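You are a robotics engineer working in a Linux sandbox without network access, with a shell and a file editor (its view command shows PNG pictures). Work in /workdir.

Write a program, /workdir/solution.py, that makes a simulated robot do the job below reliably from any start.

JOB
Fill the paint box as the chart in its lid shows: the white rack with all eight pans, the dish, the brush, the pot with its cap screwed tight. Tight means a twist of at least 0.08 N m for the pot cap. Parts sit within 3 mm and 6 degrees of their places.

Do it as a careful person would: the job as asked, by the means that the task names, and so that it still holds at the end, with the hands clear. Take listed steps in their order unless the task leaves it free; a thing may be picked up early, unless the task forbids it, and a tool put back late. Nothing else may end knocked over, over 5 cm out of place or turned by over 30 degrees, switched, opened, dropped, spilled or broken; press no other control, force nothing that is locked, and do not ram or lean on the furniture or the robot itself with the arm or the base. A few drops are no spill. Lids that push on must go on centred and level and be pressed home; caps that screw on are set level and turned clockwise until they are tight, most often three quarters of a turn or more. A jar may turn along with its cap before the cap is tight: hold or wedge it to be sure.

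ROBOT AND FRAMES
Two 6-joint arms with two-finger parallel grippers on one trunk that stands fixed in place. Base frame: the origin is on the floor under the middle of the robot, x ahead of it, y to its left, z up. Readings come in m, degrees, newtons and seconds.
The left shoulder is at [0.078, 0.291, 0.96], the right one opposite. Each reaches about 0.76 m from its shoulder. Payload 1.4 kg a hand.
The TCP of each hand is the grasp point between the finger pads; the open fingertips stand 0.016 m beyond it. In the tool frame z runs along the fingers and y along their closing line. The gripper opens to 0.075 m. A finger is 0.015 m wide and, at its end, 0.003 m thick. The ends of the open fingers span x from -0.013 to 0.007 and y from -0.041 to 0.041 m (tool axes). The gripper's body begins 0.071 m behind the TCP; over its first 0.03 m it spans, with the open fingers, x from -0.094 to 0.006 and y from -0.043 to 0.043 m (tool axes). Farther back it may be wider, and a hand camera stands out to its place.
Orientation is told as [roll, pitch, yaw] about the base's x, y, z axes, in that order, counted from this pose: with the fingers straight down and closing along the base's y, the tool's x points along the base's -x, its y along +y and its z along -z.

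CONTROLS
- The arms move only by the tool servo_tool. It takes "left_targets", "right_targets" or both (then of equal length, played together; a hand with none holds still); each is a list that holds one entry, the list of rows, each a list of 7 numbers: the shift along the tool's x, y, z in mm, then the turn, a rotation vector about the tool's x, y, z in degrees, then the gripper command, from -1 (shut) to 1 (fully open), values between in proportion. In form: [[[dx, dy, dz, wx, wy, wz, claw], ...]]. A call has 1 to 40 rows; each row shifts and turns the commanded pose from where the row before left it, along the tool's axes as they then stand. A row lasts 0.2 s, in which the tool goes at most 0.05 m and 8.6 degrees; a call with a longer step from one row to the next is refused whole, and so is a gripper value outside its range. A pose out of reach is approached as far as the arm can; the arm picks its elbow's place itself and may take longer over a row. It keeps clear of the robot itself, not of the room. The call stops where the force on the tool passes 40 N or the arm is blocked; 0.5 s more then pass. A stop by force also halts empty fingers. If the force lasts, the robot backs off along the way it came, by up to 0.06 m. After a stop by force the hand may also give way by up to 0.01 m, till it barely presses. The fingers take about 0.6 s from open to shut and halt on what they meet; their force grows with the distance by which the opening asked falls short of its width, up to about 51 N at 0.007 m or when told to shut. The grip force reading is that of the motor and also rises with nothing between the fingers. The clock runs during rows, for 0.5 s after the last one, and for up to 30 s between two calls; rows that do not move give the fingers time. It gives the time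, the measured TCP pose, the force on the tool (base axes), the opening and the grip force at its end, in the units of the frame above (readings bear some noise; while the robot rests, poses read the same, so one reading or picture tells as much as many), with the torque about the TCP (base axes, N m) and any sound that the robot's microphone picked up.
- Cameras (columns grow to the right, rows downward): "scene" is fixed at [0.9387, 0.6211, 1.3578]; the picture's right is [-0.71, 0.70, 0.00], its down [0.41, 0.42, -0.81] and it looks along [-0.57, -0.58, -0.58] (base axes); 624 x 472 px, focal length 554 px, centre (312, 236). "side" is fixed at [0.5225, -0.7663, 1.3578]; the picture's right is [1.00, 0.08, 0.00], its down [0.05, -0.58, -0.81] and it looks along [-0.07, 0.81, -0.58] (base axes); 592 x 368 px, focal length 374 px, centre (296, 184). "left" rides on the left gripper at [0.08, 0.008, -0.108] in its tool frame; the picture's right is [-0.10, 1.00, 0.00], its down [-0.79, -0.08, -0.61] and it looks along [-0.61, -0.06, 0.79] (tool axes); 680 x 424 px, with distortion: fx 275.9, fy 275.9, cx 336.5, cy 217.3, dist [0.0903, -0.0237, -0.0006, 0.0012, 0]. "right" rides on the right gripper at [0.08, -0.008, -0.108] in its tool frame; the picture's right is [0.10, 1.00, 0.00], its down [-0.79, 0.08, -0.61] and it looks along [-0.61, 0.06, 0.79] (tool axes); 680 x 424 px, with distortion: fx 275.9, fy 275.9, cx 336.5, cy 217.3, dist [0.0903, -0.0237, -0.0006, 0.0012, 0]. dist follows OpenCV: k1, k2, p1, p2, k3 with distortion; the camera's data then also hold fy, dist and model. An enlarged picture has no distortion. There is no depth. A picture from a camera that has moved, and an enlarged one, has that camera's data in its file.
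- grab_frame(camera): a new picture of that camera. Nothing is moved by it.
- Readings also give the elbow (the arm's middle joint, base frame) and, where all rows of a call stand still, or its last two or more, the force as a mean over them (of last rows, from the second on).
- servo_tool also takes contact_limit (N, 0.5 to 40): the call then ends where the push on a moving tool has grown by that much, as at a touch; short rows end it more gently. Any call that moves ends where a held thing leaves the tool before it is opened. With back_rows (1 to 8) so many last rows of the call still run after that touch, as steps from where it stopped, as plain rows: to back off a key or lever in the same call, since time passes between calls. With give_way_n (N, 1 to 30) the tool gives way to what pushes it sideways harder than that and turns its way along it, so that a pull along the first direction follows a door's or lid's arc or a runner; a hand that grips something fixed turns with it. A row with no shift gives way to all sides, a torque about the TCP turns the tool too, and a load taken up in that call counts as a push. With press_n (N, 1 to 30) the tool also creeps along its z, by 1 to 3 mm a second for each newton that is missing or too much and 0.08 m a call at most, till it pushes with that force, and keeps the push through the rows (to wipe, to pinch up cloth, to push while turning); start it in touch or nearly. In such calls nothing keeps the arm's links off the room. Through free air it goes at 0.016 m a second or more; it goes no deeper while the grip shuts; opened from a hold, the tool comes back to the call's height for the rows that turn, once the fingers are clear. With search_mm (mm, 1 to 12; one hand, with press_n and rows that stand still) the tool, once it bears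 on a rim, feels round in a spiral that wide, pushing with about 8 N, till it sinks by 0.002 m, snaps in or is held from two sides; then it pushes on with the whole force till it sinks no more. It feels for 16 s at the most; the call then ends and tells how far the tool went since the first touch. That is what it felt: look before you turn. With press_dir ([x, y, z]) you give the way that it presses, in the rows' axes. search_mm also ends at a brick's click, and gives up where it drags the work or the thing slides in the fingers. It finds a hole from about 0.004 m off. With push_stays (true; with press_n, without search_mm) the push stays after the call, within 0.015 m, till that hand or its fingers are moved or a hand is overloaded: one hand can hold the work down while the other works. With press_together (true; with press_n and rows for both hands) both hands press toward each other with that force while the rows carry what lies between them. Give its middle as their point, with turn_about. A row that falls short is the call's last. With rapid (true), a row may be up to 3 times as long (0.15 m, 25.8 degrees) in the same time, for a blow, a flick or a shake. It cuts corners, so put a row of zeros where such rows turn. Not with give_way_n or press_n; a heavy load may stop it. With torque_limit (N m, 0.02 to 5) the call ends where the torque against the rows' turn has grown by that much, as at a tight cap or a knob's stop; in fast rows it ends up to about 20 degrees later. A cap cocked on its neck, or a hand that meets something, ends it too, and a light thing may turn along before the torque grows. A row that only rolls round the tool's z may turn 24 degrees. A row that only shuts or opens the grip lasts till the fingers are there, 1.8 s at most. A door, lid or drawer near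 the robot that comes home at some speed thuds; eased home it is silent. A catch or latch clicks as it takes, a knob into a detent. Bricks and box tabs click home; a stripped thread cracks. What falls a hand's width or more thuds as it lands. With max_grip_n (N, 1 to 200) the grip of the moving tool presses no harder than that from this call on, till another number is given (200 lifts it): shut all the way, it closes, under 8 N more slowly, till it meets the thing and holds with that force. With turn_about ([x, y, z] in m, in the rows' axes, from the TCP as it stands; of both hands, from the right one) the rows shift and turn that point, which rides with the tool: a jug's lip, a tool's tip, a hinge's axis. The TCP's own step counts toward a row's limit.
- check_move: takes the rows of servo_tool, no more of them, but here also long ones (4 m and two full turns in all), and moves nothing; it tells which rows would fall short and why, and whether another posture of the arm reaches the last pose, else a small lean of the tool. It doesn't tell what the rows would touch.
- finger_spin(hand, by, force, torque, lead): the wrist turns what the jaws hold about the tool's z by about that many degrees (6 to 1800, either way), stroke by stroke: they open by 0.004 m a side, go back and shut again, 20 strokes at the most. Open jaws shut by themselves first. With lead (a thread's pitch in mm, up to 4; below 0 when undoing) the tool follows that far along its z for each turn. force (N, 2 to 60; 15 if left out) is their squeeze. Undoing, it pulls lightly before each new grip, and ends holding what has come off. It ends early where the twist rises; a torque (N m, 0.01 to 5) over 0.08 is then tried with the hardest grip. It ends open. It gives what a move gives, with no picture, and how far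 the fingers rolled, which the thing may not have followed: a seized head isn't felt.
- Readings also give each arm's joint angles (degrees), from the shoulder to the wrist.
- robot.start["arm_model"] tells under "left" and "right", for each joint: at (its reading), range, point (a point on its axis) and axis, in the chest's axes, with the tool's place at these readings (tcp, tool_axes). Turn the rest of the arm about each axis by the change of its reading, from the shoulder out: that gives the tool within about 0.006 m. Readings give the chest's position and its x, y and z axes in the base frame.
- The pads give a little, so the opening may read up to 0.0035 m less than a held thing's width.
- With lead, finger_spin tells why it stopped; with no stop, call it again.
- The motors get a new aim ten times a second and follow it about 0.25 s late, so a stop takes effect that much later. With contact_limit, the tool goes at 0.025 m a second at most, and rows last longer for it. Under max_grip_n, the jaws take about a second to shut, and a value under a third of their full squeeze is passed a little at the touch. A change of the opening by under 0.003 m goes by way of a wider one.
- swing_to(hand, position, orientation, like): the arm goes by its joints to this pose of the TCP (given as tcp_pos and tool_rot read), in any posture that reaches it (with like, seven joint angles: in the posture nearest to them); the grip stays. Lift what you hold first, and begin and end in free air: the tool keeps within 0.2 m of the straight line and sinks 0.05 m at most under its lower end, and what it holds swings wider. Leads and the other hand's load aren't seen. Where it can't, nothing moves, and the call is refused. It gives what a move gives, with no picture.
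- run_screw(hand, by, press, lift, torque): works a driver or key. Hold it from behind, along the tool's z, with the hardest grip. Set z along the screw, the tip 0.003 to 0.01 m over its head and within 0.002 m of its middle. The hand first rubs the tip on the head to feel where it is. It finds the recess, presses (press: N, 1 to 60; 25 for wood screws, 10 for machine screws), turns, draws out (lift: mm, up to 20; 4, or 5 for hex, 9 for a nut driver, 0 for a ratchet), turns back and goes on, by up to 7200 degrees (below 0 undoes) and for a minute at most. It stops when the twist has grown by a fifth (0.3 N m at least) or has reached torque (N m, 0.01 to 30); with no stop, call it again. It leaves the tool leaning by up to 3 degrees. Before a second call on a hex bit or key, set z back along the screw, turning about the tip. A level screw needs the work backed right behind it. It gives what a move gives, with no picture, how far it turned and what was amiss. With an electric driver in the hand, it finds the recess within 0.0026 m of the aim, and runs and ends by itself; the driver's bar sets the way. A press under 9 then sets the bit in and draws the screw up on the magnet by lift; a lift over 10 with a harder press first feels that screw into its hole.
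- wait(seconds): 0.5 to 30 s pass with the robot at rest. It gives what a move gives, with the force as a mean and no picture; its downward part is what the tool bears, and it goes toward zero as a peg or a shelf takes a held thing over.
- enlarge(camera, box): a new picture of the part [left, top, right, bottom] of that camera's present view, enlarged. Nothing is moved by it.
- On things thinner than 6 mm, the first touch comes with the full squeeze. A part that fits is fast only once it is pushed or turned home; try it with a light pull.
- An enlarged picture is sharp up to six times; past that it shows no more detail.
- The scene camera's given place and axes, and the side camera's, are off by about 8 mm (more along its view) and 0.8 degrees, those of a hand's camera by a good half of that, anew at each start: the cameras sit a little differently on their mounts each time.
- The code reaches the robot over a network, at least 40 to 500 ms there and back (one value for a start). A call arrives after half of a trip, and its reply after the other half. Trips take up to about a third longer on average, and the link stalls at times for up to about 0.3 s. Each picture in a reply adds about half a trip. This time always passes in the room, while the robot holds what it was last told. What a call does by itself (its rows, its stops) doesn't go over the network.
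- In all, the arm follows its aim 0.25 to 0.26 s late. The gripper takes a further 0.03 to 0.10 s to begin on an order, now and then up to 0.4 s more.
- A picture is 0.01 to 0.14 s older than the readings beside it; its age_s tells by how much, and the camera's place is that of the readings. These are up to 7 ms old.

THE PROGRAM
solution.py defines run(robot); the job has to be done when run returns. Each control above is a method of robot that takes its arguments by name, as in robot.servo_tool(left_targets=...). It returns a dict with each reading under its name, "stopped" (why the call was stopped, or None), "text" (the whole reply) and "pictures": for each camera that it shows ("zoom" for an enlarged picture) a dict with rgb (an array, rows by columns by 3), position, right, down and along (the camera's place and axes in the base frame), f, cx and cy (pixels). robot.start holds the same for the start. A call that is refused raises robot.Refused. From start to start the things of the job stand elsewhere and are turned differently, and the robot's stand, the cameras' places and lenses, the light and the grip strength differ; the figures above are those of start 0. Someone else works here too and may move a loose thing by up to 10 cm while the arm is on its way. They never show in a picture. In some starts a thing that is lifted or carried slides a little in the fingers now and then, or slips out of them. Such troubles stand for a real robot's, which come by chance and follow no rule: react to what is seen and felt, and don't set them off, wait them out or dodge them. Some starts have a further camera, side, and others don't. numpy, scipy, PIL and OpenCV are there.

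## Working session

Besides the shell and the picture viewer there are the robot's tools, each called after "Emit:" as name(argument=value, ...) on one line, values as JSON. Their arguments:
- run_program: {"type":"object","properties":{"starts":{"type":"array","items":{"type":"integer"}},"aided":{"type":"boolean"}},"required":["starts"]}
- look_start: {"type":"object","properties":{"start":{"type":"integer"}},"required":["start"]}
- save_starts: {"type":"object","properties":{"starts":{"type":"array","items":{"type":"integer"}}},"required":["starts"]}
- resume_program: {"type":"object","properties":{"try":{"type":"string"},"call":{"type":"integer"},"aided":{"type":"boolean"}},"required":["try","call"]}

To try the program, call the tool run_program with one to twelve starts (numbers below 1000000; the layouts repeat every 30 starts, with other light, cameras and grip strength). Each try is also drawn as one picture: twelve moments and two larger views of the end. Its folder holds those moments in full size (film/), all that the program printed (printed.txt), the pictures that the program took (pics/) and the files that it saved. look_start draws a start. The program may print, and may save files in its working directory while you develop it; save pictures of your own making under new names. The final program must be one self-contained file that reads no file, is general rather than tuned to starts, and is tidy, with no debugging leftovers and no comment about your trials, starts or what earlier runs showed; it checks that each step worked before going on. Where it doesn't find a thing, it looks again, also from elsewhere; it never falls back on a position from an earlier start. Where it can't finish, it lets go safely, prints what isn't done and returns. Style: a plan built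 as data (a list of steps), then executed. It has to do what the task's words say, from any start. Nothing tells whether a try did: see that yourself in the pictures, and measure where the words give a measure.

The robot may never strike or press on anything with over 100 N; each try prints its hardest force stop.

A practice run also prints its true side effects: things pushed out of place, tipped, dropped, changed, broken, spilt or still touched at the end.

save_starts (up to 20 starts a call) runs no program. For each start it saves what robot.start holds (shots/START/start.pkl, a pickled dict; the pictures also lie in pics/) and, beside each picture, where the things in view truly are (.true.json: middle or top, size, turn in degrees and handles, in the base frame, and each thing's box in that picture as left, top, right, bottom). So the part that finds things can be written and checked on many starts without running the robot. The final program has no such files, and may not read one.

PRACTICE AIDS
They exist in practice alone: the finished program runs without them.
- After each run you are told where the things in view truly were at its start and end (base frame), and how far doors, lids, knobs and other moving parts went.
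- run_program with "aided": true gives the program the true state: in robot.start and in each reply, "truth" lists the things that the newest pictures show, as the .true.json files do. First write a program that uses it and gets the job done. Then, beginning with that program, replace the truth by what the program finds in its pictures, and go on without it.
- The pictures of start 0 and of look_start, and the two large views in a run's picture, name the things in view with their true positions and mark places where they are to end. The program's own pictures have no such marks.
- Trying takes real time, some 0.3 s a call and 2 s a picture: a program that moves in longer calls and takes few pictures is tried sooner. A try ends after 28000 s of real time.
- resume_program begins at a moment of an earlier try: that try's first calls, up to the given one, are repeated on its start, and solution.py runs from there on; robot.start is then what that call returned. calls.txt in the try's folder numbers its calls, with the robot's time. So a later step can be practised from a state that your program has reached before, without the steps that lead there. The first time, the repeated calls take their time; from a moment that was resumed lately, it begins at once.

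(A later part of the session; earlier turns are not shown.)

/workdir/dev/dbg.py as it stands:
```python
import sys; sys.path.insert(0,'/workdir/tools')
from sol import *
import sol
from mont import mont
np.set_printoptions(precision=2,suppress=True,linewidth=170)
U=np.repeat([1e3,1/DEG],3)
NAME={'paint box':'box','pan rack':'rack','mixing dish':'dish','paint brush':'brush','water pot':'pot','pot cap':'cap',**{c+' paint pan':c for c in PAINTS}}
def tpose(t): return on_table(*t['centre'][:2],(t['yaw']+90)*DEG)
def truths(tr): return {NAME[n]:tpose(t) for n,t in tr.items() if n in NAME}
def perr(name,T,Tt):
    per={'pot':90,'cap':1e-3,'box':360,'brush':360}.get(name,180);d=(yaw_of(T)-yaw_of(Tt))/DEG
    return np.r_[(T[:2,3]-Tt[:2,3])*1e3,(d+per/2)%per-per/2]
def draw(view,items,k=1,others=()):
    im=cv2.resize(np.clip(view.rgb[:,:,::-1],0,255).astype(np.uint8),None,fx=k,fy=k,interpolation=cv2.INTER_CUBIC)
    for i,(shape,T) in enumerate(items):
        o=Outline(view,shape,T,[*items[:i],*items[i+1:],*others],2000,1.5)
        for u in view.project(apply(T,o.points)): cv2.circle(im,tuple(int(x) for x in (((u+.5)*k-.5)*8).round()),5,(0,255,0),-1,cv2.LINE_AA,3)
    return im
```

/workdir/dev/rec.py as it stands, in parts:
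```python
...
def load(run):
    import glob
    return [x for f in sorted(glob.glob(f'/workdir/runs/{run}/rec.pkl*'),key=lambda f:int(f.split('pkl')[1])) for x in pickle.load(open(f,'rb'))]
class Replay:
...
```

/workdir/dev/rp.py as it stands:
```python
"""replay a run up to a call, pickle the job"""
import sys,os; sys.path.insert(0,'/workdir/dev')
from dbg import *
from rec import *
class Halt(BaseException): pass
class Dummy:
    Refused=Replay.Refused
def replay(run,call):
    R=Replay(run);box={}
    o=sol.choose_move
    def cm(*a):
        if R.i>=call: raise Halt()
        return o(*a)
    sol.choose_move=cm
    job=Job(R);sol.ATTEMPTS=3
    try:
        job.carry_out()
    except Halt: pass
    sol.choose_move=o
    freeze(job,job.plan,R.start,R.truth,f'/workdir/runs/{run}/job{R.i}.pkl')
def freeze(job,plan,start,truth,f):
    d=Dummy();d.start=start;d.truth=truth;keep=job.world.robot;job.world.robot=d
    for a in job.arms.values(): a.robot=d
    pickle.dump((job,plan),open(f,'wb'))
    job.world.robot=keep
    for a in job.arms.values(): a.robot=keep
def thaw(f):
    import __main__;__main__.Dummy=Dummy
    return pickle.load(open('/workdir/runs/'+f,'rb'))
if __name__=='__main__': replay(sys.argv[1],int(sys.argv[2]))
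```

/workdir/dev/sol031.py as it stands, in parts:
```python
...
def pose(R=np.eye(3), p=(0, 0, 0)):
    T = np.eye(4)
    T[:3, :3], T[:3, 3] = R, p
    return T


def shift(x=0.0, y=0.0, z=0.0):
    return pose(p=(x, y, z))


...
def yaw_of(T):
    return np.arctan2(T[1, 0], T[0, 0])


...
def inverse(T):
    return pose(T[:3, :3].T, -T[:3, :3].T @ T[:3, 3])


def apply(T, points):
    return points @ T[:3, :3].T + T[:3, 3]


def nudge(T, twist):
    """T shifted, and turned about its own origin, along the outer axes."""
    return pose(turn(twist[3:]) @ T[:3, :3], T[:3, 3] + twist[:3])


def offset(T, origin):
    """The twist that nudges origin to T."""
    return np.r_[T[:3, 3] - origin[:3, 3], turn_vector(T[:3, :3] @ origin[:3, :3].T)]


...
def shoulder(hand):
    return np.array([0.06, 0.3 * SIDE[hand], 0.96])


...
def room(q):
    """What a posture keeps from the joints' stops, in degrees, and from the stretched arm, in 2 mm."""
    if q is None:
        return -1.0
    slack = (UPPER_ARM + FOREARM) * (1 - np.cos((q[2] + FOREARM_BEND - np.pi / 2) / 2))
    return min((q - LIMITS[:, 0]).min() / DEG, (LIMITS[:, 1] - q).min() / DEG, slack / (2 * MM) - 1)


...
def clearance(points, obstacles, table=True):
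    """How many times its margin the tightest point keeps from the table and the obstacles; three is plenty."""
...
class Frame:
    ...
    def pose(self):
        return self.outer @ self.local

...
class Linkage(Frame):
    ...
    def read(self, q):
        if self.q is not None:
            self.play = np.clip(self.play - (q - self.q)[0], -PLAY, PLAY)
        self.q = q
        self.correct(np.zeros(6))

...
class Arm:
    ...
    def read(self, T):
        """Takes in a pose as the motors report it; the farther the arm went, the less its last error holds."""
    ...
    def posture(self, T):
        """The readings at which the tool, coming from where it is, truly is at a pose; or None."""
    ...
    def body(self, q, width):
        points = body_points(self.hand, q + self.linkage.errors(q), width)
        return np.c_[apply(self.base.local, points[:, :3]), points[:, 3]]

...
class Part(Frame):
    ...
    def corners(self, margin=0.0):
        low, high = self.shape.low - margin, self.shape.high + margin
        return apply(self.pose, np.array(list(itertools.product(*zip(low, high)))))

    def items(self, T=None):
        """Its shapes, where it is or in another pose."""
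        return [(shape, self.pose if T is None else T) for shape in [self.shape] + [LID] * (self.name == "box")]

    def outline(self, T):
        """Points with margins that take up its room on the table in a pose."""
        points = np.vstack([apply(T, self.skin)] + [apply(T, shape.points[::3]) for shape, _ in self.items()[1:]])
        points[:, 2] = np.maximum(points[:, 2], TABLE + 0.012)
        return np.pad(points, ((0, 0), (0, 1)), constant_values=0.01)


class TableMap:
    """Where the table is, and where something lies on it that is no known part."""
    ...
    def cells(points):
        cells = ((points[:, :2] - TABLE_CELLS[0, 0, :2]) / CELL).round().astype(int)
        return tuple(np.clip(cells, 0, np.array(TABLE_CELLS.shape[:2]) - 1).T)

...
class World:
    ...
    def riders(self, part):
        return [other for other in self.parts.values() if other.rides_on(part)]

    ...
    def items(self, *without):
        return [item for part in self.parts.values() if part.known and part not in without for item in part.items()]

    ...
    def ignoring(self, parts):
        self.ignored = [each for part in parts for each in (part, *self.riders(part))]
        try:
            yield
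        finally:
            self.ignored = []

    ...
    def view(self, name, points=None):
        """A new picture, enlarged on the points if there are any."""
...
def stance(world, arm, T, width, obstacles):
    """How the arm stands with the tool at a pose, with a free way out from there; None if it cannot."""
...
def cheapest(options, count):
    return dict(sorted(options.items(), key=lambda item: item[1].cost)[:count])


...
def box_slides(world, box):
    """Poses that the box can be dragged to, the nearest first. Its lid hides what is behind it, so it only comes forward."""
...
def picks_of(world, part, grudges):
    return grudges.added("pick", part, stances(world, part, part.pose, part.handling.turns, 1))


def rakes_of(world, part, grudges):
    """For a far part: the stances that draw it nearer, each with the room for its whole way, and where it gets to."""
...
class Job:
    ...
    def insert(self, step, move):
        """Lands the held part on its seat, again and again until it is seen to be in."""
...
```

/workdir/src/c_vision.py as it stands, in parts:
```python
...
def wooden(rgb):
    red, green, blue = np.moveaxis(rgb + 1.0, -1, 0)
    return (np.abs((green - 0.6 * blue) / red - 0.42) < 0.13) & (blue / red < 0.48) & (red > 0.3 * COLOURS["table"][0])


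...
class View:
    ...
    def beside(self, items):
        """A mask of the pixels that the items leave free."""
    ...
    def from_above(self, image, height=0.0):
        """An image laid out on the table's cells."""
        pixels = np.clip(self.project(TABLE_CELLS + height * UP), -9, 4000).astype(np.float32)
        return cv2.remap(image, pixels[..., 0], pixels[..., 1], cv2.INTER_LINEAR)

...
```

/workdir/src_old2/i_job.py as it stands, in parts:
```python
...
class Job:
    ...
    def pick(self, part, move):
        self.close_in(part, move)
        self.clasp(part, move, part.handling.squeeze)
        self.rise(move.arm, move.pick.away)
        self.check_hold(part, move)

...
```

```bash
cd /workdir; (nohup python dev/rp.py 031_start211 300 > /tmp/rp211.log 2>&1 &); cat > tools/x1.py <<'E'
import sys,importlib,time; sys.path.insert(0,'/workdir/dev')
if len(sys.argv)>3: sys.modules['sol']=importlib.import_module(sys.argv[3])
from rp import *
job,plan=thaw(sys.argv[1]);w=job.world;part=w.parts[sys.argv[2]];box=w.parts['box'];g=job.grudges
print('part',part.pose[:3,3],'box',box.pose[:3,3],yaw_of(box.pose)/DEG)
print('picks',len(picks_of(w,part,g)),'rakes',len(rakes_of(w,part,g)[0]),'box picks',len(picks_of(w,box,g)))
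for others in ([],[o for o in w.parts.values() if o.found and o.parent is None and o.handling and o.name not in('box','rack',part.name)]):
    with w.ignoring([box,*others]):
        p=picks_of(w,part,g);r=rakes_of(w,part,g)[0]
    print('ignoring',[o.name for o in others],'picks',len(p),[round(x.cost,1) for x in cheapest(p,12).values()],'rakes',len(r),[round(x.cost,1) for x in cheapest(r,12).values()])
    wanted=cheapest(p or r,12)
    sl=list(box_slides(w,box));print('slides',len(sl))
    res=[]
    for T in sl:
        c=max([clearance(pick.body,box.items(T),False) for pick in wanted.values()],default=-9)
        res.append((c,(offset(T,box.pose)*U)[[0,1,5]]))
    res.sort(key=lambda x:-x[0]);print(res[:5])
    twists = [np.array([x, y, 0, 0, 0, yaw]) * UNITS for x, y, yaw in itertools.product(range(-60, 0, 15), range(-75, 76, 15), range(-20, 21, 10))]
    obstacles, back = w.obstacles(box, *w.riders(box)), np.array([[0.105, -0.125, 0], [0.105, 0.125, 0]])
    least = min(1, 0.8 * clearance(box.outline(box.pose), obstacles))
    n=0
    for tw in sorted(twists,key=slide_length):
        T=nudge(box.pose,tw)
        c=max([clearance(pick.body,box.items(T),False) for pick in wanted.values()],default=-9)
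        if c>0.8 and n<14:
            n+=1;o=box.outline(T);cells=w.table.cells(o[o[:,2]<TABLE+.03])
            print((tw*U)[[0,1,5]],'clear %.2f'%c,'back %.3f'%apply(inverse(box.pose) @ T, back)[:, 0].max(),'known',w.table.near_known[cells].all(),'covered',(w.table.covered[cells]>.5).sum(),'obst %.2f of %.2f'%(min(clearance(box.outline(nudge(box.pose,tw*s)),obstacles) for s in(1,.67,.33)),least))
t=w.table;im=np.dstack([np.isnan(t.covered)*120,t.known*80+t.near_known*40,np.nan_to_num(t.covered)*255]).astype(np.uint8)
for p in w.parts.values():
    if p.known:
        c=t.cells(p.outline(p.pose));im[c]=255
cv2.imwrite('/tmp/a.png',cv2.resize(im[::-1,::-1],None,fx=1.5,fy=1.5,interpolation=cv2.INTER_NEAREST))
E
python tools/x1.py 030_start181/job307.pkl pot sol030
```

```text
part [ 0.78 -0.25  0.76] box [ 0.59 -0.08  0.76] -0.15014162794890806
picks 0 rakes 0 box picks 15
ignoring [] picks 0 [] rakes 0 []
slides 0
[]
ignoring ['cap'] picks 0 [] rakes 0 []
slides 0
[]
```

```bash
cd /workdir; cat src/d_parts.py; sed -n 1,200p src/a_frames.py | grep -n "def room" -A22; grep -n "def posture" -A22 src/f_arm.py
```

```text
# ---------------------------------------------------------------- the parts and how they can be held

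# A grip: the headings that the hand may have on the part, the width between the pads, the height of the
# lowest fingertip corner, how far each finger stands off before it shuts, how far short of the middle it
# takes hold, how much less it is liked than a plain one, and how far to the left of the middle it lies.
Grip = namedtuple("Grip", "headings width tips gap short cost aside", defaults=(0, 0, 0))
# How a part is looked for: its main colour, that colour's half-sizes and height, the headings and the variants
# to try, the score that tells it near its last place, the score that tells it anywhere, and the faces that it may fall on.
FACES = [np.eye(3), Ry(np.pi / 2), Ry(np.pi), Rx(np.pi / 2)]
Look = namedtuple("Look", "colour patch yaws variants sure certain faces", defaults=(FACES[:1],))
# How a part is handled: the turns that leave it the same, its grips, and the squeeze and weight in newtons.
Handling = namedtuple("Handling", "turns grips squeeze weight", defaults=(0.0,))


def spins(count):
    return [pose(Rz(2 * np.pi * k / count)) for k in range(count)]


LOOKS = {
    "box": Look("lining", (60, 118, 9), np.arange(-40, 41, 8), spins(1), 0.48, 0.48),
    "rack": Look("white", (18, 111, 8), np.arange(-90, 90, 6), spins(1), 0.48, 0.56, FACES[:2]),
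    "dish": Look("white", (18, 60, 12), np.arange(-90, 90, 9), spins(1), 0.58, 0.66, FACES[:3]),
    "stand": Look("handle", (50, 50, 6), np.zeros(1), spins(1), 0.4, 0.4),
    "brush": Look("handle", (5, 60, 8), np.arange(-90, 90, 5), [T @ shift(y=-0.02) for T in spins(2)], 0.5, 0.7),
    "pot": Look("teal", (20, 20, 20), np.arange(-45, 45, 10), spins(1) + [pose(Rz(np.pi / 4))], 0.55, 0.6, FACES[:3]),
    "cap": Look("white", (16, 16, 12), np.zeros(1), spins(1), 0.62, 0.68),
    **{paint: Look(paint, (14, 9, 15), np.arange(-90, 90, 12), spins(1), 0.62, 0.74, FACES) for paint in PAINTS}}
ROLLS = [shift(z=0.006) @ pose(Ry(a * DEG)) @ shift(z=-0.006) for a in (0, -12, 12, -24, 24)]
HANDLING = {
    "box": Handling(spins(1), [Grip((0,), 6.7, 11.5, 5, 8, 0, -121.6), Grip((0,), 6.7, 11.5, 4, -10, 1, 121.6)], 45),
    "rack": Handling(spins(1), [Grip((0, 180), 10.6, 20.5, 5), Grip((90, -90), 23.3, 15, 5)], 40, 1.1),
    "dish": Handling(spins(2), [Grip((0,), 46, 8, 4.5), Grip((90,), 36, 7.5, 6), Grip((90,), 36, 10, 6, 50, 3)], 25, 0.3),
    "brush": Handling(ROLLS, [Grip((90, -90), 11.5, 2, 7)], 25),
    "pot": Handling(spins(4), [Grip((0,), 40, 10.5, 7), Grip((0,), 40, 14, 5, 15, 3), Grip((0,), 40, 15.5, 4, 16, 8),
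                               Grip(range(0, 90, 15), 29, 21.5, 5, 0, 2)], 25, 0.2),
    "cap": Handling(spins(24), [Grip((0,), 37, 4.5, 7), Grip((0,), 37, 6.5, 4, 2, 4)], 25),
    **{paint: Handling(spins(2), [Grip((0,), 19, 7.5, 6), Grip((90,), 30, 7.5, 6), Grip((0,), 19, 9, 4, 9, 4)], 25) for paint in PAINTS}}
RAKE = Grip((), 0, 0, 0)
LEANS = np.array([0, 8, 16, 24, 30, 36, 42, 46, 50, 54, -10, -20, -30, -38]) * DEG
PAD = np.array([-0.001, 0, 0.0115])
TIP_CORNERS = np.array([[-0.0057, 0, 0.016], [0.0065, 0, 0.016]])


def grasps(handling):
    """Each way to hold a part: the grip, and the tool's pose in the part's frame."""
    found = []
    for grip in handling.grips:
        for heading, lean in itertools.product(np.array(grip.headings) * DEG, LEANS):
            R = tool_axes(heading, lean)
            place = -R @ PAD + Rz(heading) @ [-grip.short, grip.aside, 0] * MM
            found.append((grip, pose(R, (*place[:2], grip.tips * MM - (TIP_CORNERS @ R[2]).min()))))
    return found


def rakes(shape, symmetry):
    """Each way to lay the shut fingertips over a part's far edge. On its side, the hand can lean and reach farther."""
    found = []
    for heading in np.arange(0, 360 / symmetry, 15) * DEG:
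        line = shape.points[np.abs(shape.points @ Rz(heading)[:, 1]) < 1.5 * MM]
        edge = line[(line @ Rz(heading) @ [0.35, 0, 1]).argmax()]
        for lean, side in itertools.product(np.array([50, 56, 62, 68]) * DEG, (-1, 1)):
            found.append((RAKE, pose(tool_axes(heading, lean) @ Rz(side * np.pi / 2), edge) @ shift(0.002, side * 0.004, -0.009)))
    return found


def tumbles(shape):
    """Each way to pinch a pan at its middle, from whatever side, so as to turn it over."""
    return [(Grip((), (shape.high - shape.low)[across] / MM, 0, 5), pose(tool_axes(heading, lean), shape.middle) @ shift(*-PAD) @ shift(z=-0.002))
            for heading, across in ((0, 1), (np.pi / 2, 0)) for lean in np.arange(0, 360, 10) * DEG]


def with_margin(points):
    """Adds to each point of the hand the distance that it should keep from things."""
    return np.c_[points, np.minimum(0.8 * MM + 0.05 * np.linalg.norm(points - [0, 0, 0.016], axis=1), 8 * MM)]


def balls(middles, radius):
    ways = np.array([way for way in itertools.product((-1, 0, 1), repeat=3) if any(way)])
    points = np.array(middles)[:, None] + radius * ways / np.linalg.norm(ways, axis=1)[:, None]
    return np.pad(points.reshape(-1, 3), ((0, 0), (0, 1)), constant_values=10 * MM)


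FINGER_SKIN = {side: with_margin(np.vstack([shape.skin(0.009), shape.points[shape.points[:, 2] > -0.005][::2]]))
               for side, shape in FINGERS.items()}
BODY_SKIN = with_margin(np.vstack([PALM.skin(0.014), CAMERA.skin(0.014)]))
LINK_SKIN = {2: balls([(0.245 * t, 0, 0.06) for t in (0.4, 0.6, 0.8, 1)], 0.037),
             3: balls([(0.074, 0, z) for z in (0, 0.03, 0.06)] + [(0.035, 0, 0.06)], 0.032)}


def body_points(hand, q, width):
    """Points on the arm and the hand, with their margins."""
    frames = links(hand, q)
    skin = np.vstack([FINGER_SKIN[side] + [0, side * width / 2, 0, 0] for side in (-1, 1)] + [BODY_SKIN])
    groups = [(frames[-1], skin)] + [(frames[link], points) for link, points in LINK_SKIN.items()]
    return np.vstack([np.c_[apply(T, points[:, :3]), points[:, 3]] for T, points in groups])


def clearance(points, obstacles, table=True):
    """How many times its margin the tightest point keeps from the table and the obstacles; three is plenty."""
    margin = points[:, 3]
    least = min(3, ((points[:, 2] - TABLE) / margin).min()) if table else 3
    for shape, T in obstacles:
        local = apply(inverse(T), points[:, :3])
        near = np.maximum(shape.low - local, local - shape.high).max(1) < least * margin
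        if near.any():
            least = min(least, (shape.distance(local[near]) / margin[near]).min())
    return least
175:def room(q):
176-    """What a posture keeps from the joints' stops, in degrees, and from the stretched arm, in 2 mm."""
177-    if q is None:
178-        return -1.0
179-    slack = (UPPER_ARM + FOREARM) * (1 - np.cos((q[2] + FOREARM_BEND - np.pi / 2) / 2))
180-    return min((q - LIMITS[:, 0]).min() / DEG, (LIMITS[:, 1] - q).min() / DEG, slack / (2 * MM) - 1)
53:    def posture(self, T):
54-        """The readings at which the tool, coming from where it is, truly is at a pose; or None."""
55-        q = joints(self.hand, inverse(self.base.local) @ T @ inverse(self.tool.local))
56-        if q is None:
57-            return None
58-        q = q - self.linkage.errors(q)
59-        if abs(q[0] - self.q[0]) > 0.05 * DEG:
60-            q[0] += self.linkage.play + PLAY * np.sign(q[0] - self.q[0])
61-        return q
62-
63-    def pose_at(self, q):
64-        return self.base.local @ forward(self.hand, q + self.linkage.errors(q)) @ self.tool.local
65-
66-    def body(self, q, width):
67-        points = body_points(self.hand, q + self.linkage.errors(q), width)
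68-        return np.c_[apply(self.base.local, points[:, :3]), points[:, 3]]
69-
70-    def rows_to(self, target):
71-        """The rows that aim the joints at a posture, higher by what the load makes them sag."""
72-        claw, rows = float(np.clip(2 * self.opening / FULL_WIDTH - 1, -1, 1)), []
73-        q = target + jacobian(self.hand, target, forward(self.hand, target)[:3, 3])[2] * self.load / STIFFNESS
74-        start, way = self.aim, offset(forward(self.hand, q), self.aim)
75-        count = int(max(np.linalg.norm(way[:3]) / 0.048, np.linalg.norm(way[3:]) / (8.3 * DEG))) + 1
```

View /tmp/a.png

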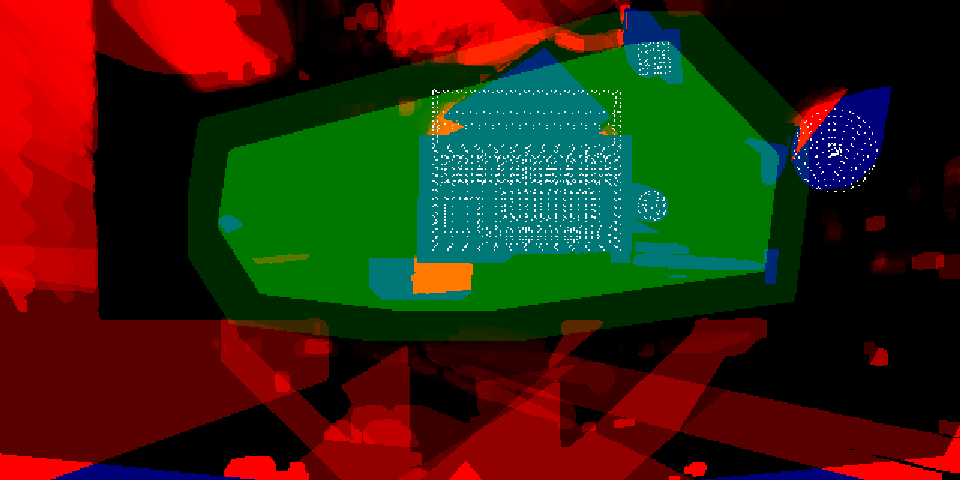

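```bash
cd /workdir; ls runs/031_start211/*.pkl; (nohup python dev/rp.py 031_start226 297 > /tmp/rp226.log 2>&1 &); python tools/x1.py 031_start211/job317.pkl pot
```

```text
runs/031_start211/job295.pklTraceback (most recent call last):
  File "/workdir/tools/x1.py", line 4, in <module>
    job,plan=thaw(sys.argv[1]);w=job.world;part=w.parts[sys.argv[2]];box=w.parts['box'];g=job.grudges
             ~~~~^^^^^^^^^^^^^
  File "/workdir/dev/rp.py", line 29, in thaw
    return pickle.load(open('/workdir/runs/'+f,'rb'))
                       ~~~~^^^^^^^^^^^^^^^^^^^^^^^^^
FileNotFoundError: [Errno 2] No such file or directory: '/workdir/runs/031_start211/job317.pkl'
```

```bash
cd /workdir; for i in $(seq 50); do ls runs/031_start211/job317.pkl 2>/dev/null && break; sleep 6; done; sleep 2; python tools/x1.py 031_start211/job317.pkl pot
```

```text
runs/031_start211/job317.pkl
part [ 0.78 -0.25  0.76] box [ 0.59 -0.08  0.76] 0.046217076298446035
picks 0 rakes 0 box picks 14
ignoring [] picks 0 [] rakes 0 []
slides 0
[]
ignoring ['cap'] picks 0 [] rakes 0 []
slides 0
[]
```

```bash
cd /workdir; cat > tools/x2.py <<'E'
import sys,importlib,time; sys.path.insert(0,'/workdir/dev')
if len(sys.argv)>3: sys.modules['sol']=importlib.import_module(sys.argv[3])
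from rp import *
job,plan=thaw(sys.argv[1]);w=job.world;part=w.parts[sys.argv[2]];box=w.parts['box'];g=job.grudges
arm=w.arms['right']
print(part.pose[:3,3]*1e3, arm.base.local[:3,3]*1e3)
inward = (shoulder(arm.hand) - part.pose[:3, 3]) * [1, 1, 0]
spot = shift(*RAKING * inward / np.linalg.norm(inward)) @ part.pose
print('spot clear',clearance(part.outline(spot), w.obstacles(part)))
for ign in ([],[box],[box,w.parts['cap']]):
  with w.ignoring(ign):
    obs=w.obstacles(part);out=[]
    for i,(grip,hold) in enumerate(part.grasps):
        for k,turn in enumerate(part.handling.turns):
            T=part.pose@turn@hold;q=arm.posture(T)
            if room(q)>-0.99:
                width=(grip.width+1+2*grip.gap*(grip is not RAKE))*MM
                s=stance(w,arm,T,width,obs)
                l=stance(w,arm,spot@turn@hold,width,obs)
                out.append((room(q),'rake' if grip is RAKE else grip.width,round(np.arccos(-T[2,2])/DEG),round(np.arctan2(T[1,2],T[0,2])/DEG),round(clearance(arm.body(q,width),obs),2),s and (round(s.cost,1),s.away is UP),l and round(l.cost,1),(q/DEG).round()))
    out.sort(key=lambda x:-x[0]);print([p.name for p in ign])
    for o in out[:10]: print('  %.1f'%o[0],*o[1:])
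E
python tools/x2.py 031_start211/job317.pkl pot
```

```text
[ 781.82 -251.07  759.97] [11.81  1.07 -0.9 ]
spot clear 1.200000000000001
[]
  10.8 0 68 19 -0.47 None None [  3.  82.  49. -18.  75. -97.]
  10.6 0 68 -11 -0.15 None 7.4 [  3.  82.  48. -17. 102.  95.]
  7.7 0 68 34 -0.5 None 8.0 [  -0.   84.   44.  -12.   57. -105.]
  7.5 0 68 -26 -0.44 None 8.0 [  7.  84.  43. -11. 119. 103.]
  7.2 0 68 4 -0.21 None None [  7.  85.  43. -15.  92. -89.]
  7.0 0 68 4 -0.13 None 7.2 [ -1.  85.  42. -15.  84.  87.]
  6.8 0 62 19 -0.48 None 7.8 [  4.  82.  42.  -5.  75. -98.]
  6.4 0 62 -11 -0.19 None 6.6 [  3.  82.  41.  -5. 101.  96.]
  3.7 0 62 34 -0.45 None 7.5 [  -0.   85.   36.    2.   59. -108.]
  3.4 0 62 -26 -0.25 None 8.2 [  6.  85.  35.   3. 117. 106.]
['box']
  10.8 0 68 19 2.65 (np.float64(9.6), True) 7.5 [  3.  82.  49. -18.  75. -97.]
  10.6 0 68 -11 2.83 (np.float64(8.1), True) 7.4 [  3.  82.  48. -17. 102.  95.]
  7.7 0 68 34 2.65 (np.float64(8.7), True) 8.0 [  -0.   84.   44.  -12.   57. -105.]
  7.5 0 68 -26 2.83 (np.float64(8.7), True) 7.8 [  7.  84.  43. -11. 119. 103.]
  7.2 0 68 4 2.66 (np.float64(8.7), True) 8.8 [  7.  85.  43. -15.  92. -89.]
  7.0 0 68 4 2.83 (np.float64(10.2), True) 7.2 [ -1.  85.  42. -15.  84.  87.]
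  6.8 0 62 19 3 (np.float64(9.4), True) 6.6 [  4.  82.  42.  -5.  75. -98.]
  6.4 0 62 -11 3 (np.float64(8.0), True) 6.6 [  3.  82.  41.  -5. 101.  96.]
  3.7 0 62 34 3 (np.float64(11.0), True) 7.4 [  -0.   85.   36.    2.   59. -108.]
  3.4 0 62 -26 3 (np.float64(9.8), True) 7.1 [  6.  85.  35.   3. 117. 106.]
['box', 'cap']
  10.8 0 68 19 2.65 (np.float64(9.6), True) 7.5 [  3.  82.  49. -18.  75. -97.]
  10.6 0 68 -11 2.83 (np.float64(8.1), True) 7.4 [  3.  82.  48. -17. 102.  95.]
  7.7 0 68 34 2.65 (np.float64(8.7), True) 7.9 [  -0.   84.   44.  -12.   57. -105.]
  7.5 0 68 -26 2.83 (np.float64(8.7), True) 7.8 [  7.  84.  43. -11. 119. 103.]
  7.2 0 68 4 2.66 (np.float64(8.7), True) 8.8 [  7.  85.  43. -15.  92. -89.]
  7.0 0 68 4 2.83 (np.float64(10.2), True) 7.2 [ -1.  85.  42. -15.  84.  87.]
  6.8 0 62 19 3 (np.float64(9.4), True) 6.6 [  4.  82.  42.  -5.  75. -98.]
  6.4 0 62 -11 3 (np.float64(8.0), True) 6.6 [  3.  82.  41.  -5. 101.  96.]
  3.7 0 62 34 3 (np.float64(11.0), True) 7.4 [  -0.   85.   36.    2.   59. -108.]
  3.4 0 62 -26 3 (np.float64(9.8), True) 7.1 [  6.  85.  35.   3. 117. 106.]
```

View /tmp/a.png

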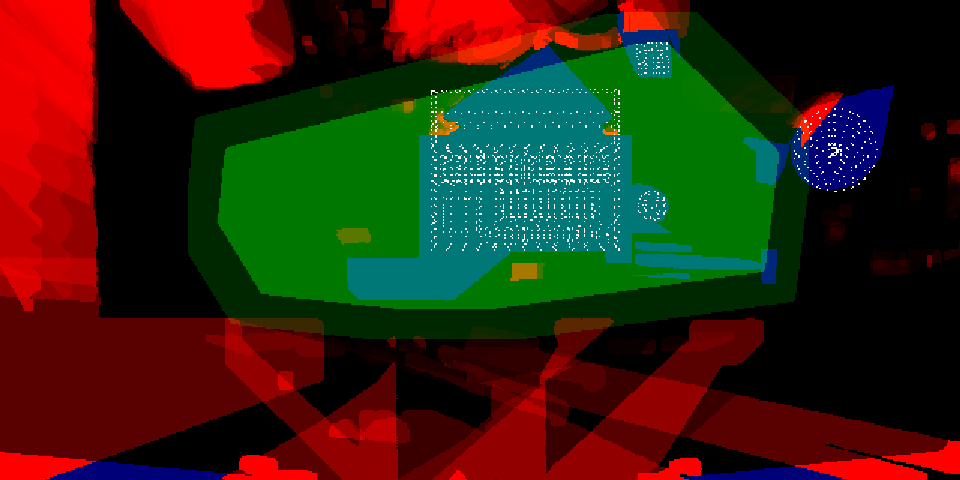

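```bash
cd /workdir; python - <<'E'
import re
s=open('dev/rp.py').read()
s=s.replace("""    return pickle.load(open('/workdir/runs/'+f,'rb'))""","""    job,plan=pickle.load(open('/workdir/runs/'+f,'rb'))
    for p in job.parts.values(): p.grasps=[(RAKE if g==RAKE else g,h) for g,h in p.grasps]
    return job,plan""")
open('dev/rp.py','w').write(s)
E
cat > tools/x3.py <<'E'
"""replay a run and store, for each noted view, the strange map"""
import sys,importlib,time; sys.path.insert(0,'/workdir/dev')
if len(sys.argv)>3: sys.modules['sol']=importlib.import_module(sys.argv[3])
from rp import *
run=sys.argv[1];log=[]
on=TableMap.note;ob=TableMap.bears
def note(self,view,items):
    free = cv2.erode(view.beside(items), np.ones((7, 7)))
    raw = view.from_above(~wooden(cv2.GaussianBlur(view.rgb, (0, 0), 0.8)) * free) > 0.6
    log.append(('note',RR[0].i,np.packbits(raw),np.packbits(view.from_above(free)>0.9),cv2.imencode('.jpg',np.clip(view.rgb[:,:,::-1],0,255).astype(np.uint8))[1],view.T.copy(),view.name,raw.shape))
    on(self,view,items)
def bears(self,part):
    log.append(('bears',RR[0].i,part.name,part.corners(),part.corners(0.016)));ob(self,part)
TableMap.note=note;TableMap.bears=bears
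RR=[];oi=Replay.__init__
def ini(s,*a): oi(s,*a);RR.append(s)
Replay.__init__=ini
replay(run,int(sys.argv[2]))
pickle.dump(log,open(f'/workdir/runs/{run}/maplog.pkl','wb'))
E
cat /tmp/rp226.log; ls runs/031_start226/*.pkl; grep -n "def wooden" -A12 src/c_vision.py; grep -n "def from_above" -A12 src/c_vision.py;  grep -n "def beside" -A12 src/c_vision.py; grep -n "TABLE_CELLS\b.*=\|^CELL" src/*.py
(nohup python tools/x3.py 031_start211 300 > /tmp/x211.log 2>&1 &); (nohup python tools/x3.py 030_start181 300 sol030 > /tmp/x181.log 2>&1 &); sleep 330; ls runs/*/maplog.pkl
```

```text
runs/031_start226/job298.pkl
24:def wooden(rgb):
25-    red, green, blue = np.moveaxis(rgb + 1.0, -1, 0)
26-    return (np.abs((green - 0.6 * blue) / red - 0.42) < 0.13) & (blue / red < 0.48) & (red > 0.3 * COLOURS["table"][0])
27-
28-
29-def camera_pose(picture):
30-    U, _, V = np.linalg.svd(np.c_[picture["right"], picture["down"], picture["along"]])
31-    return pose(U @ V, picture["position"])
32-
33-
34-class View:
35-    """A picture without distortion, brought to the brightness of COLOURS by the table in it, unless that lies in deep shade."""
36-
102:    def from_above(self, image, height=0.0):
103-        """An image laid out on the table's cells."""
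104-        pixels = np.clip(self.project(TABLE_CELLS + height * UP), -9, 4000).astype(np.float32)
105-        return cv2.remap(image, pixels[..., 0], pixels[..., 1], cv2.INTER_LINEAR)
106-
107-    def trace(self, items, pixels):
108-        """What each pixel should show: depth, which item, the surface's normal and its colour."""
109-        rays, count = self.rays(pixels), len(pixels)
110-        depth, item = np.full(count, 8.0), np.full(count, -1)
111-        normal, colour = np.tile(UP, (count, 1)), np.tile(np.array(COLOURS["table"], float), (count, 1))
112-        for k, (shape, T) in enumerate(items):
113-            middle = apply(T, shape.middle) - self.eye
114-            near = np.flatnonzero(middle @ middle - (rays @ middle) ** 2 < shape.radius ** 2)
92:    def beside(self, items):
93-        """A mask of the pixels that the items leave free."""
94-        mask = np.ones(self.size[::-1], np.float32)
95-        for shape, T in items:
96-            points = apply(T, shape.points)
97-            points = points[(points - self.eye) @ self.T[:3, 2] > 0.01]
98-            if len(points):
99-                cv2.fillConvexPoly(mask, cv2.convexHull(self.project(points).round().astype(np.int32)), 0)
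100-        return mask
101-
102-    def from_above(self, image, height=0.0):
103-        """An image laid out on the table's cells."""
104-        pixels = np.clip(self.project(TABLE_CELLS + height * UP), -9, 4000).astype(np.float32)
src/c_vision.py:4:CELL = 0.002
src/c_vision.py:5:TABLE_CELLS = np.stack(np.meshgrid(np.arange(0.22, 0.86, CELL), np.arange(-0.66, 0.62, CELL), [TABLE], indexing="ij"), -1)[:, :, 0]
src/c_vision.py:285:        best[np.linalg.norm(TABLE_CELLS - TABLE_CELLS[i, j], axis=2) < 0.025] = 0
runs/030_start181/maplog.pkl
runs/031_start211/maplog.pkl
```

```bash
cd /workdir; cat > tools/x4.py <<'E'
import sys; sys.path.insert(0,'/workdir/dev')
from rp import *
log=pickle.load(open(f'/workdir/runs/{sys.argv[1]}/maplog.pkl','rb'));x,y=map(float,sys.argv[2:4])
i,j=[int(c[0]) for c in TableMap.cells(np.array([[x,y]]))];ims=[];s=''
for e in log:
    if e[0]=='note':
        n=e[7][0]*e[7][1];raw=np.unpackbits(e[2])[:n].reshape(e[7]);vis=np.unpackbits(e[3])[:n].reshape(e[7])
        st=cv2.blur(raw.astype(np.float32),(9,9))>0.06
        if vis[i,j]:
            s+=' %d:%d'%(e[1],st[i,j])
            if st[i,j]:
                im=cv2.imdecode(e[4],1);L=apply(inverse(e[5]),np.array([[x,y,TABLE]]))[0];u=(275.9*L[:2]/L[2]+[336.5,217.3]).astype(int)
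                cv2.circle(im,tuple(map(int,u)),16,(0,255,0),1);cv2.putText(im,str(e[1]),(10,30),0,1,(0,255,0),2);ims.append(im)
    else:
        c=e[4];
        if cv2.pointPolygonTest(cv2.convexHull(c[:,:2].astype(np.float32)),(x,y),False)>0: s+=' [%d %s]'%(e[1],e[2])
print(s)
ims=ims[-4:]
while len(ims)<4: ims.append(ims[0]*0)
cv2.imwrite('/tmp/a.png',np.vstack([np.hstack(ims[:2]),np.hstack(ims[2:])]))
E
python tools/x4.py 031_start211 0.498 -0.08; cp /tmp/a.png /tmp/b.png; python tools/x4.py 030_start181 0.49 0.03
```

```text
 6:0 9:0 11:0 13:0 15:0 17:0 19:0 21:0 23:0 26:0 75:0 146:0 170:0 194:0 [241 rack] [244 rack] 297:1 304:0
 [7 pink] [9 pink] [11 pink] [13 pink] [15 pink] [17 pink] [19 pink] [21 pink] [23 pink] [26 pink] [173 pink] [195 pink] [234 rack] [237 rack] 285:1
```

View /tmp/b.png

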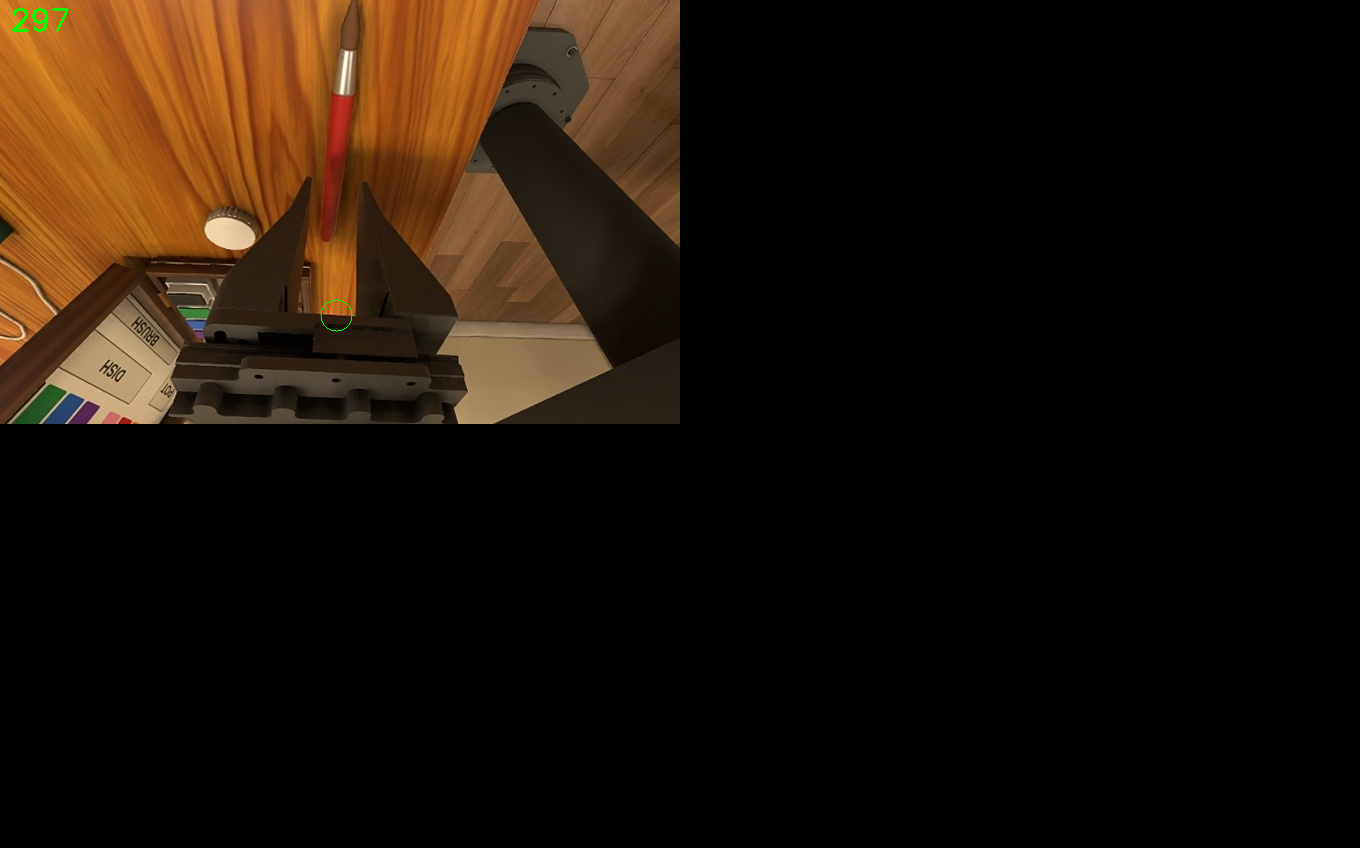

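View /tmp/a.png

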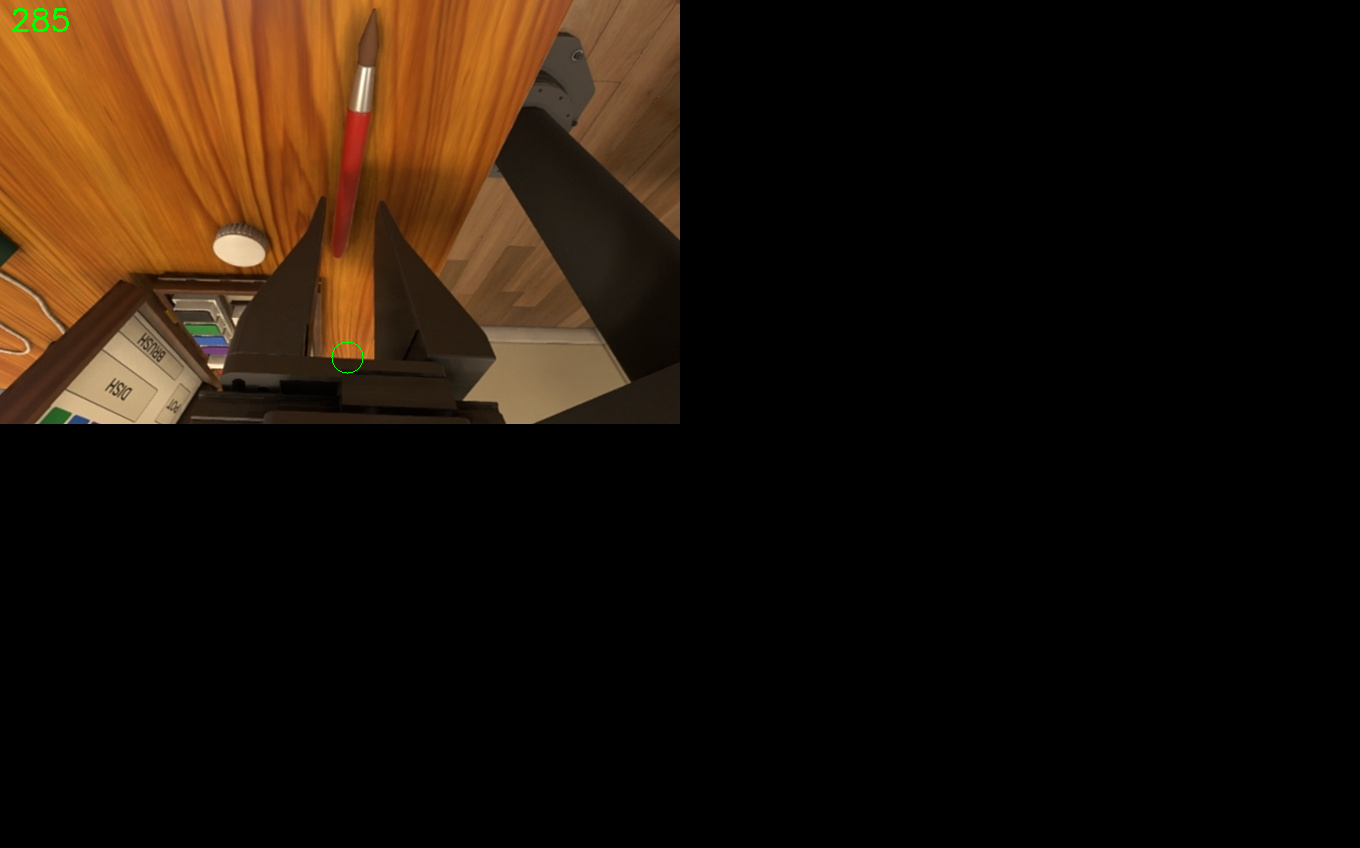

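```bash
cd /workdir; python tools/x1.py 031_start226/job298.pkl cap; sed -n 34,101p src/c_vision.py; grep -n "def hand_items" -A8 src/*.py; grep -n "^PALM\|^CAMERA" -A6 src/b_shapes.py
```

```text
part [ 0.62 -0.1   0.76] box [0.5  0.02 0.76] -0.7343831863255678
picks 0 rakes 0 box picks 24
ignoring [] picks 12 [np.float64(3.4), np.float64(3.6), np.float64(4.1), np.float64(4.1), np.float64(5.3), np.float64(5.7), np.float64(5.8), np.float64(5.9), np.float64(6.1), np.float64(6.9), np.float64(9.5), np.float64(9.9)] rakes 0 []
slides 28
[(np.float64(0.4693952875388643), array([-60.,  45., -10.])), (np.float64(-0.23940511823191424), array([-60., -60., -10.])), (np.float64(-0.2442109018913888), array([-60., -45., -10.])), (np.float64(-0.24947986970307967), array([-60., -75., -10.])), (np.float64(-0.2631661237878468), array([-60., -75., -20.]))]
[-15.  15.  20.] clear 0.81 back 0.126 known True covered 2 obst 0.47 of 0.35
[-15.  45.  10.] clear 1.94 back 0.110 known True covered 5 obst 1.12 of 0.35
[-15.  30.  20.] clear 3.00 back 0.126 known True covered 2 obst 0.87 of 0.35
[-30.  45.  10.] clear 1.94 back 0.095 known True covered 8 obst 1.20 of 0.35
[-15.  60.   0.] clear 0.95 back 0.089 known True covered 5 obst 1.20 of 0.35
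[-30.  30.  20.] clear 2.93 back 0.111 known True covered 2 obst 1.12 of 0.35
[-15.  60.  10.] clear 3.00 back 0.109 known True covered 3 obst 1.20 of 0.35
[-30.  60.   0.] clear 1.37 back 0.074 known True covered 2 obst 1.20 of 0.35
[-15.  45.  20.] clear 3.00 back 0.126 known True covered 6 obst 1.20 of 0.35
[-45.  45.  10.] clear 2.17 back 0.080 known True covered 5 obst 1.20 of 0.35
[-30.  60.  10.] clear 3.00 back 0.094 known True covered 5 obst 1.20 of 0.35
[-45.  30.  20.] clear 2.64 back 0.096 known True covered 4 obst 1.20 of 0.35
[-30.  45.  20.] clear 3.00 back 0.111 known True covered 6 obst 1.20 of 0.35
[-45.  60.   0.] clear 1.48 back 0.059 known True covered 3 obst 1.20 of 0.35
ignoring [] picks 12 [np.float64(3.4), np.float64(3.6), np.float64(4.1), np.float64(4.1), np.float64(5.3), np.float64(5.7), np.float64(5.8), np.float64(5.9), np.float64(6.1), np.float64(6.9), np.float64(9.5), np.float64(9.9)] rakes 0 []
slides 28
[(np.float64(0.4693952875388643), array([-60.,  45., -10.])), (np.float64(-0.23940511823191424), array([-60., -60., -10.])), (np.float64(-0.2442109018913888), array([-60., -45., -10.])), (np.float64(-0.24947986970307967), array([-60., -75., -10.])), (np.float64(-0.2631661237878468), array([-60., -75., -20.]))]
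[-15.  15.  20.] clear 0.81 back 0.126 known True covered 2 obst 0.47 of 0.35
[-15.  45.  10.] clear 1.94 back 0.110 known True covered 5 obst 1.12 of 0.35
[-15.  30.  20.] clear 3.00 back 0.126 known True covered 2 obst 0.87 of 0.35
[-30.  45.  10.] clear 1.94 back 0.095 known True covered 8 obst 1.20 of 0.35
[-15.  60.   0.] clear 0.95 back 0.089 known True covered 5 obst 1.20 of 0.35
[-30.  30.  20.] clear 2.93 back 0.111 known True covered 2 obst 1.12 of 0.35
[-15.  60.  10.] clear 3.00 back 0.109 known True covered 3 obst 1.20 of 0.35
[-30.  60.   0.] clear 1.37 back 0.074 known True covered 2 obst 1.20 of 0.35
[-15.  45.  20.] clear 3.00 back 0.126 known True covered 6 obst 1.20 of 0.35
[-45.  45.  10.] clear 2.17 back 0.080 known True covered 5 obst 1.20 of 0.35
[-30.  60.  10.] clear 3.00 back 0.094 known True covered 5 obst 1.20 of 0.35
[-45.  30.  20.] clear 2.64 back 0.096 known True covered 4 obst 1.20 of 0.35
[-30.  45.  20.] clear 3.00 back 0.111 known True covered 6 obst 1.20 of 0.35
[-45.  60.   0.] clear 1.48 back 0.059 known True covered 3 obst 1.20 of 0.35
class View:
    """A picture without distortion, brought to the brightness of COLOURS by the table in it, unless that lies in deep shade."""

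    def __init__(self, picture, name, camera, exposures):
        rgb, self.f, self.name, self.camera, self.T = picture["rgb"], float(picture["f"]), name, camera, camera.pose
        self.centre, self.size = np.array([picture["cx"], picture["cy"]]) - 0.5, np.array(rgb.shape[1::-1])
        if "dist" in picture:
            rgb = self.straighten(rgb, picture.get("fy", self.f), np.array(picture["dist"], float))
        red, green, blue = rgb[::4, ::4].reshape(-1, 3).T + 1.0
        table = (np.abs(green / red - 0.54) < 0.1) & (blue / red < 0.28)
        if not exposures or table.mean() > 0.15:
            exposures.append(np.median(red[table]) / COLOURS["table"][0] if table.any() else 1.0)
        exposure = max(exposures[-1], 0.7 * np.percentile(exposures, 80))
        self.rgb, self.blurred = rgb.astype(np.float32) / np.float32(exposure), {}

    def straighten(self, rgb, fy, distortion):
        lens = np.array([[self.f, 0, self.centre[0]], [0, fy, self.centre[1]], [0, 0, 1]])
        border = np.array([[[0, 0]], [[0, self.centre[1]]], [[self.centre[0], 0]]], float)
        rays = cv2.undistortPoints(border, lens, distortion)
        self.f = (np.linalg.norm(border - self.centre, axis=2) / np.linalg.norm(rays, axis=2)).max()
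        ideal = np.array([[self.f, 0, self.centre[0]], [0, self.f, self.centre[1]], [0, 0, 1]])
        maps = cv2.initUndistortRectifyMap(lens, distortion, None, ideal, rgb.shape[1::-1], cv2.CV_32FC1)
        return cv2.remap(rgb, *maps, cv2.INTER_CUBIC, borderMode=cv2.BORDER_REPLICATE)

    @property
    def eye(self):
        return self.T[:3, 3]

    def project(self, points):
        local = (points - self.eye) @ self.T[:3, :3]
        return self.f * local[..., :2] / np.maximum(local[..., 2:], 1e-3) + self.centre

    def rays(self, pixels):
        rays = np.c_[(pixels - self.centre) / self.f, np.ones(len(pixels))] @ self.T[:3, :3].T
        return rays / np.linalg.norm(rays, axis=1)[:, None]

    def inside(self, pixels):
        return ((pixels > 3) & (pixels < self.size - 4)).all(-1)

    def sample(self, pixels, blur=0.7):
        """The colours at a two-dimensional array of pixels."""
        blur = round(blur, 1)
        if blur not in self.blurred:
            self.blurred[blur] = cv2.GaussianBlur(self.rgb, (0, 0), blur)
        pixels = np.clip(pixels, -9, 4000).astype(np.float32)
        return cv2.remap(self.blurred[blur], pixels[..., 0], pixels[..., 1], cv2.INTER_LINEAR, borderMode=cv2.BORDER_REPLICATE)

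    def looks_down_on(self, point):
        return self.eye[2] - point[2] > 0.36 * np.linalg.norm(self.eye - point)

    def shaded(self, colours, pixels):
        """The colours expected at some pixels, each as dark or light as the picture has those of its kind."""
        shades = (self.sample(pixels[None])[0] * colours).sum(1) / (colours ** 2).sum(1)
        kinds = np.unique(colours.round(), axis=0, return_inverse=True)[1].ravel()
        for kind in range(kinds.max() + 1):
            shades[kinds == kind] = np.median(np.r_[shades[kinds == kind], 1, 1])
        return colours * np.clip(shades, 0.4, 1.25)[:, None]

    def beside(self, items):
        """A mask of the pixels that the items leave free."""
        mask = np.ones(self.size[::-1], np.float32)
        for shape, T in items:
            points = apply(T, shape.points)
            points = points[(points - self.eye) @ self.T[:3, 2] > 0.01]
            if len(points):
                cv2.fillConvexPoly(mask, cv2.convexHull(self.project(points).round().astype(np.int32)), 0)
        return mask

src/b_shapes.py:183:def hand_items(T, width):
src/b_shapes.py-184-    return [(FINGERS[side], T @ shift(y=side * width / 2)) for side in (-1, 1)] + [(PALM, T)]
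179:PALM = Shape(block((-94, 6.5), (-43, 43), (-87, -69), "hand") + block((-72, -16), (-28, 28), (-195, -87), "hand"), 8)
180:CAMERA = Shape(block((68, 104), (-24, 24), (-140, -103), "hand") + block((-16, 70), (-14, 14), (-135, -108), "hand"), 8)
181-
182-
183-def hand_items(T, width):
184-    return [(FINGERS[side], T @ shift(y=side * width / 2)) for side in (-1, 1)] + [(PALM, T)]
```

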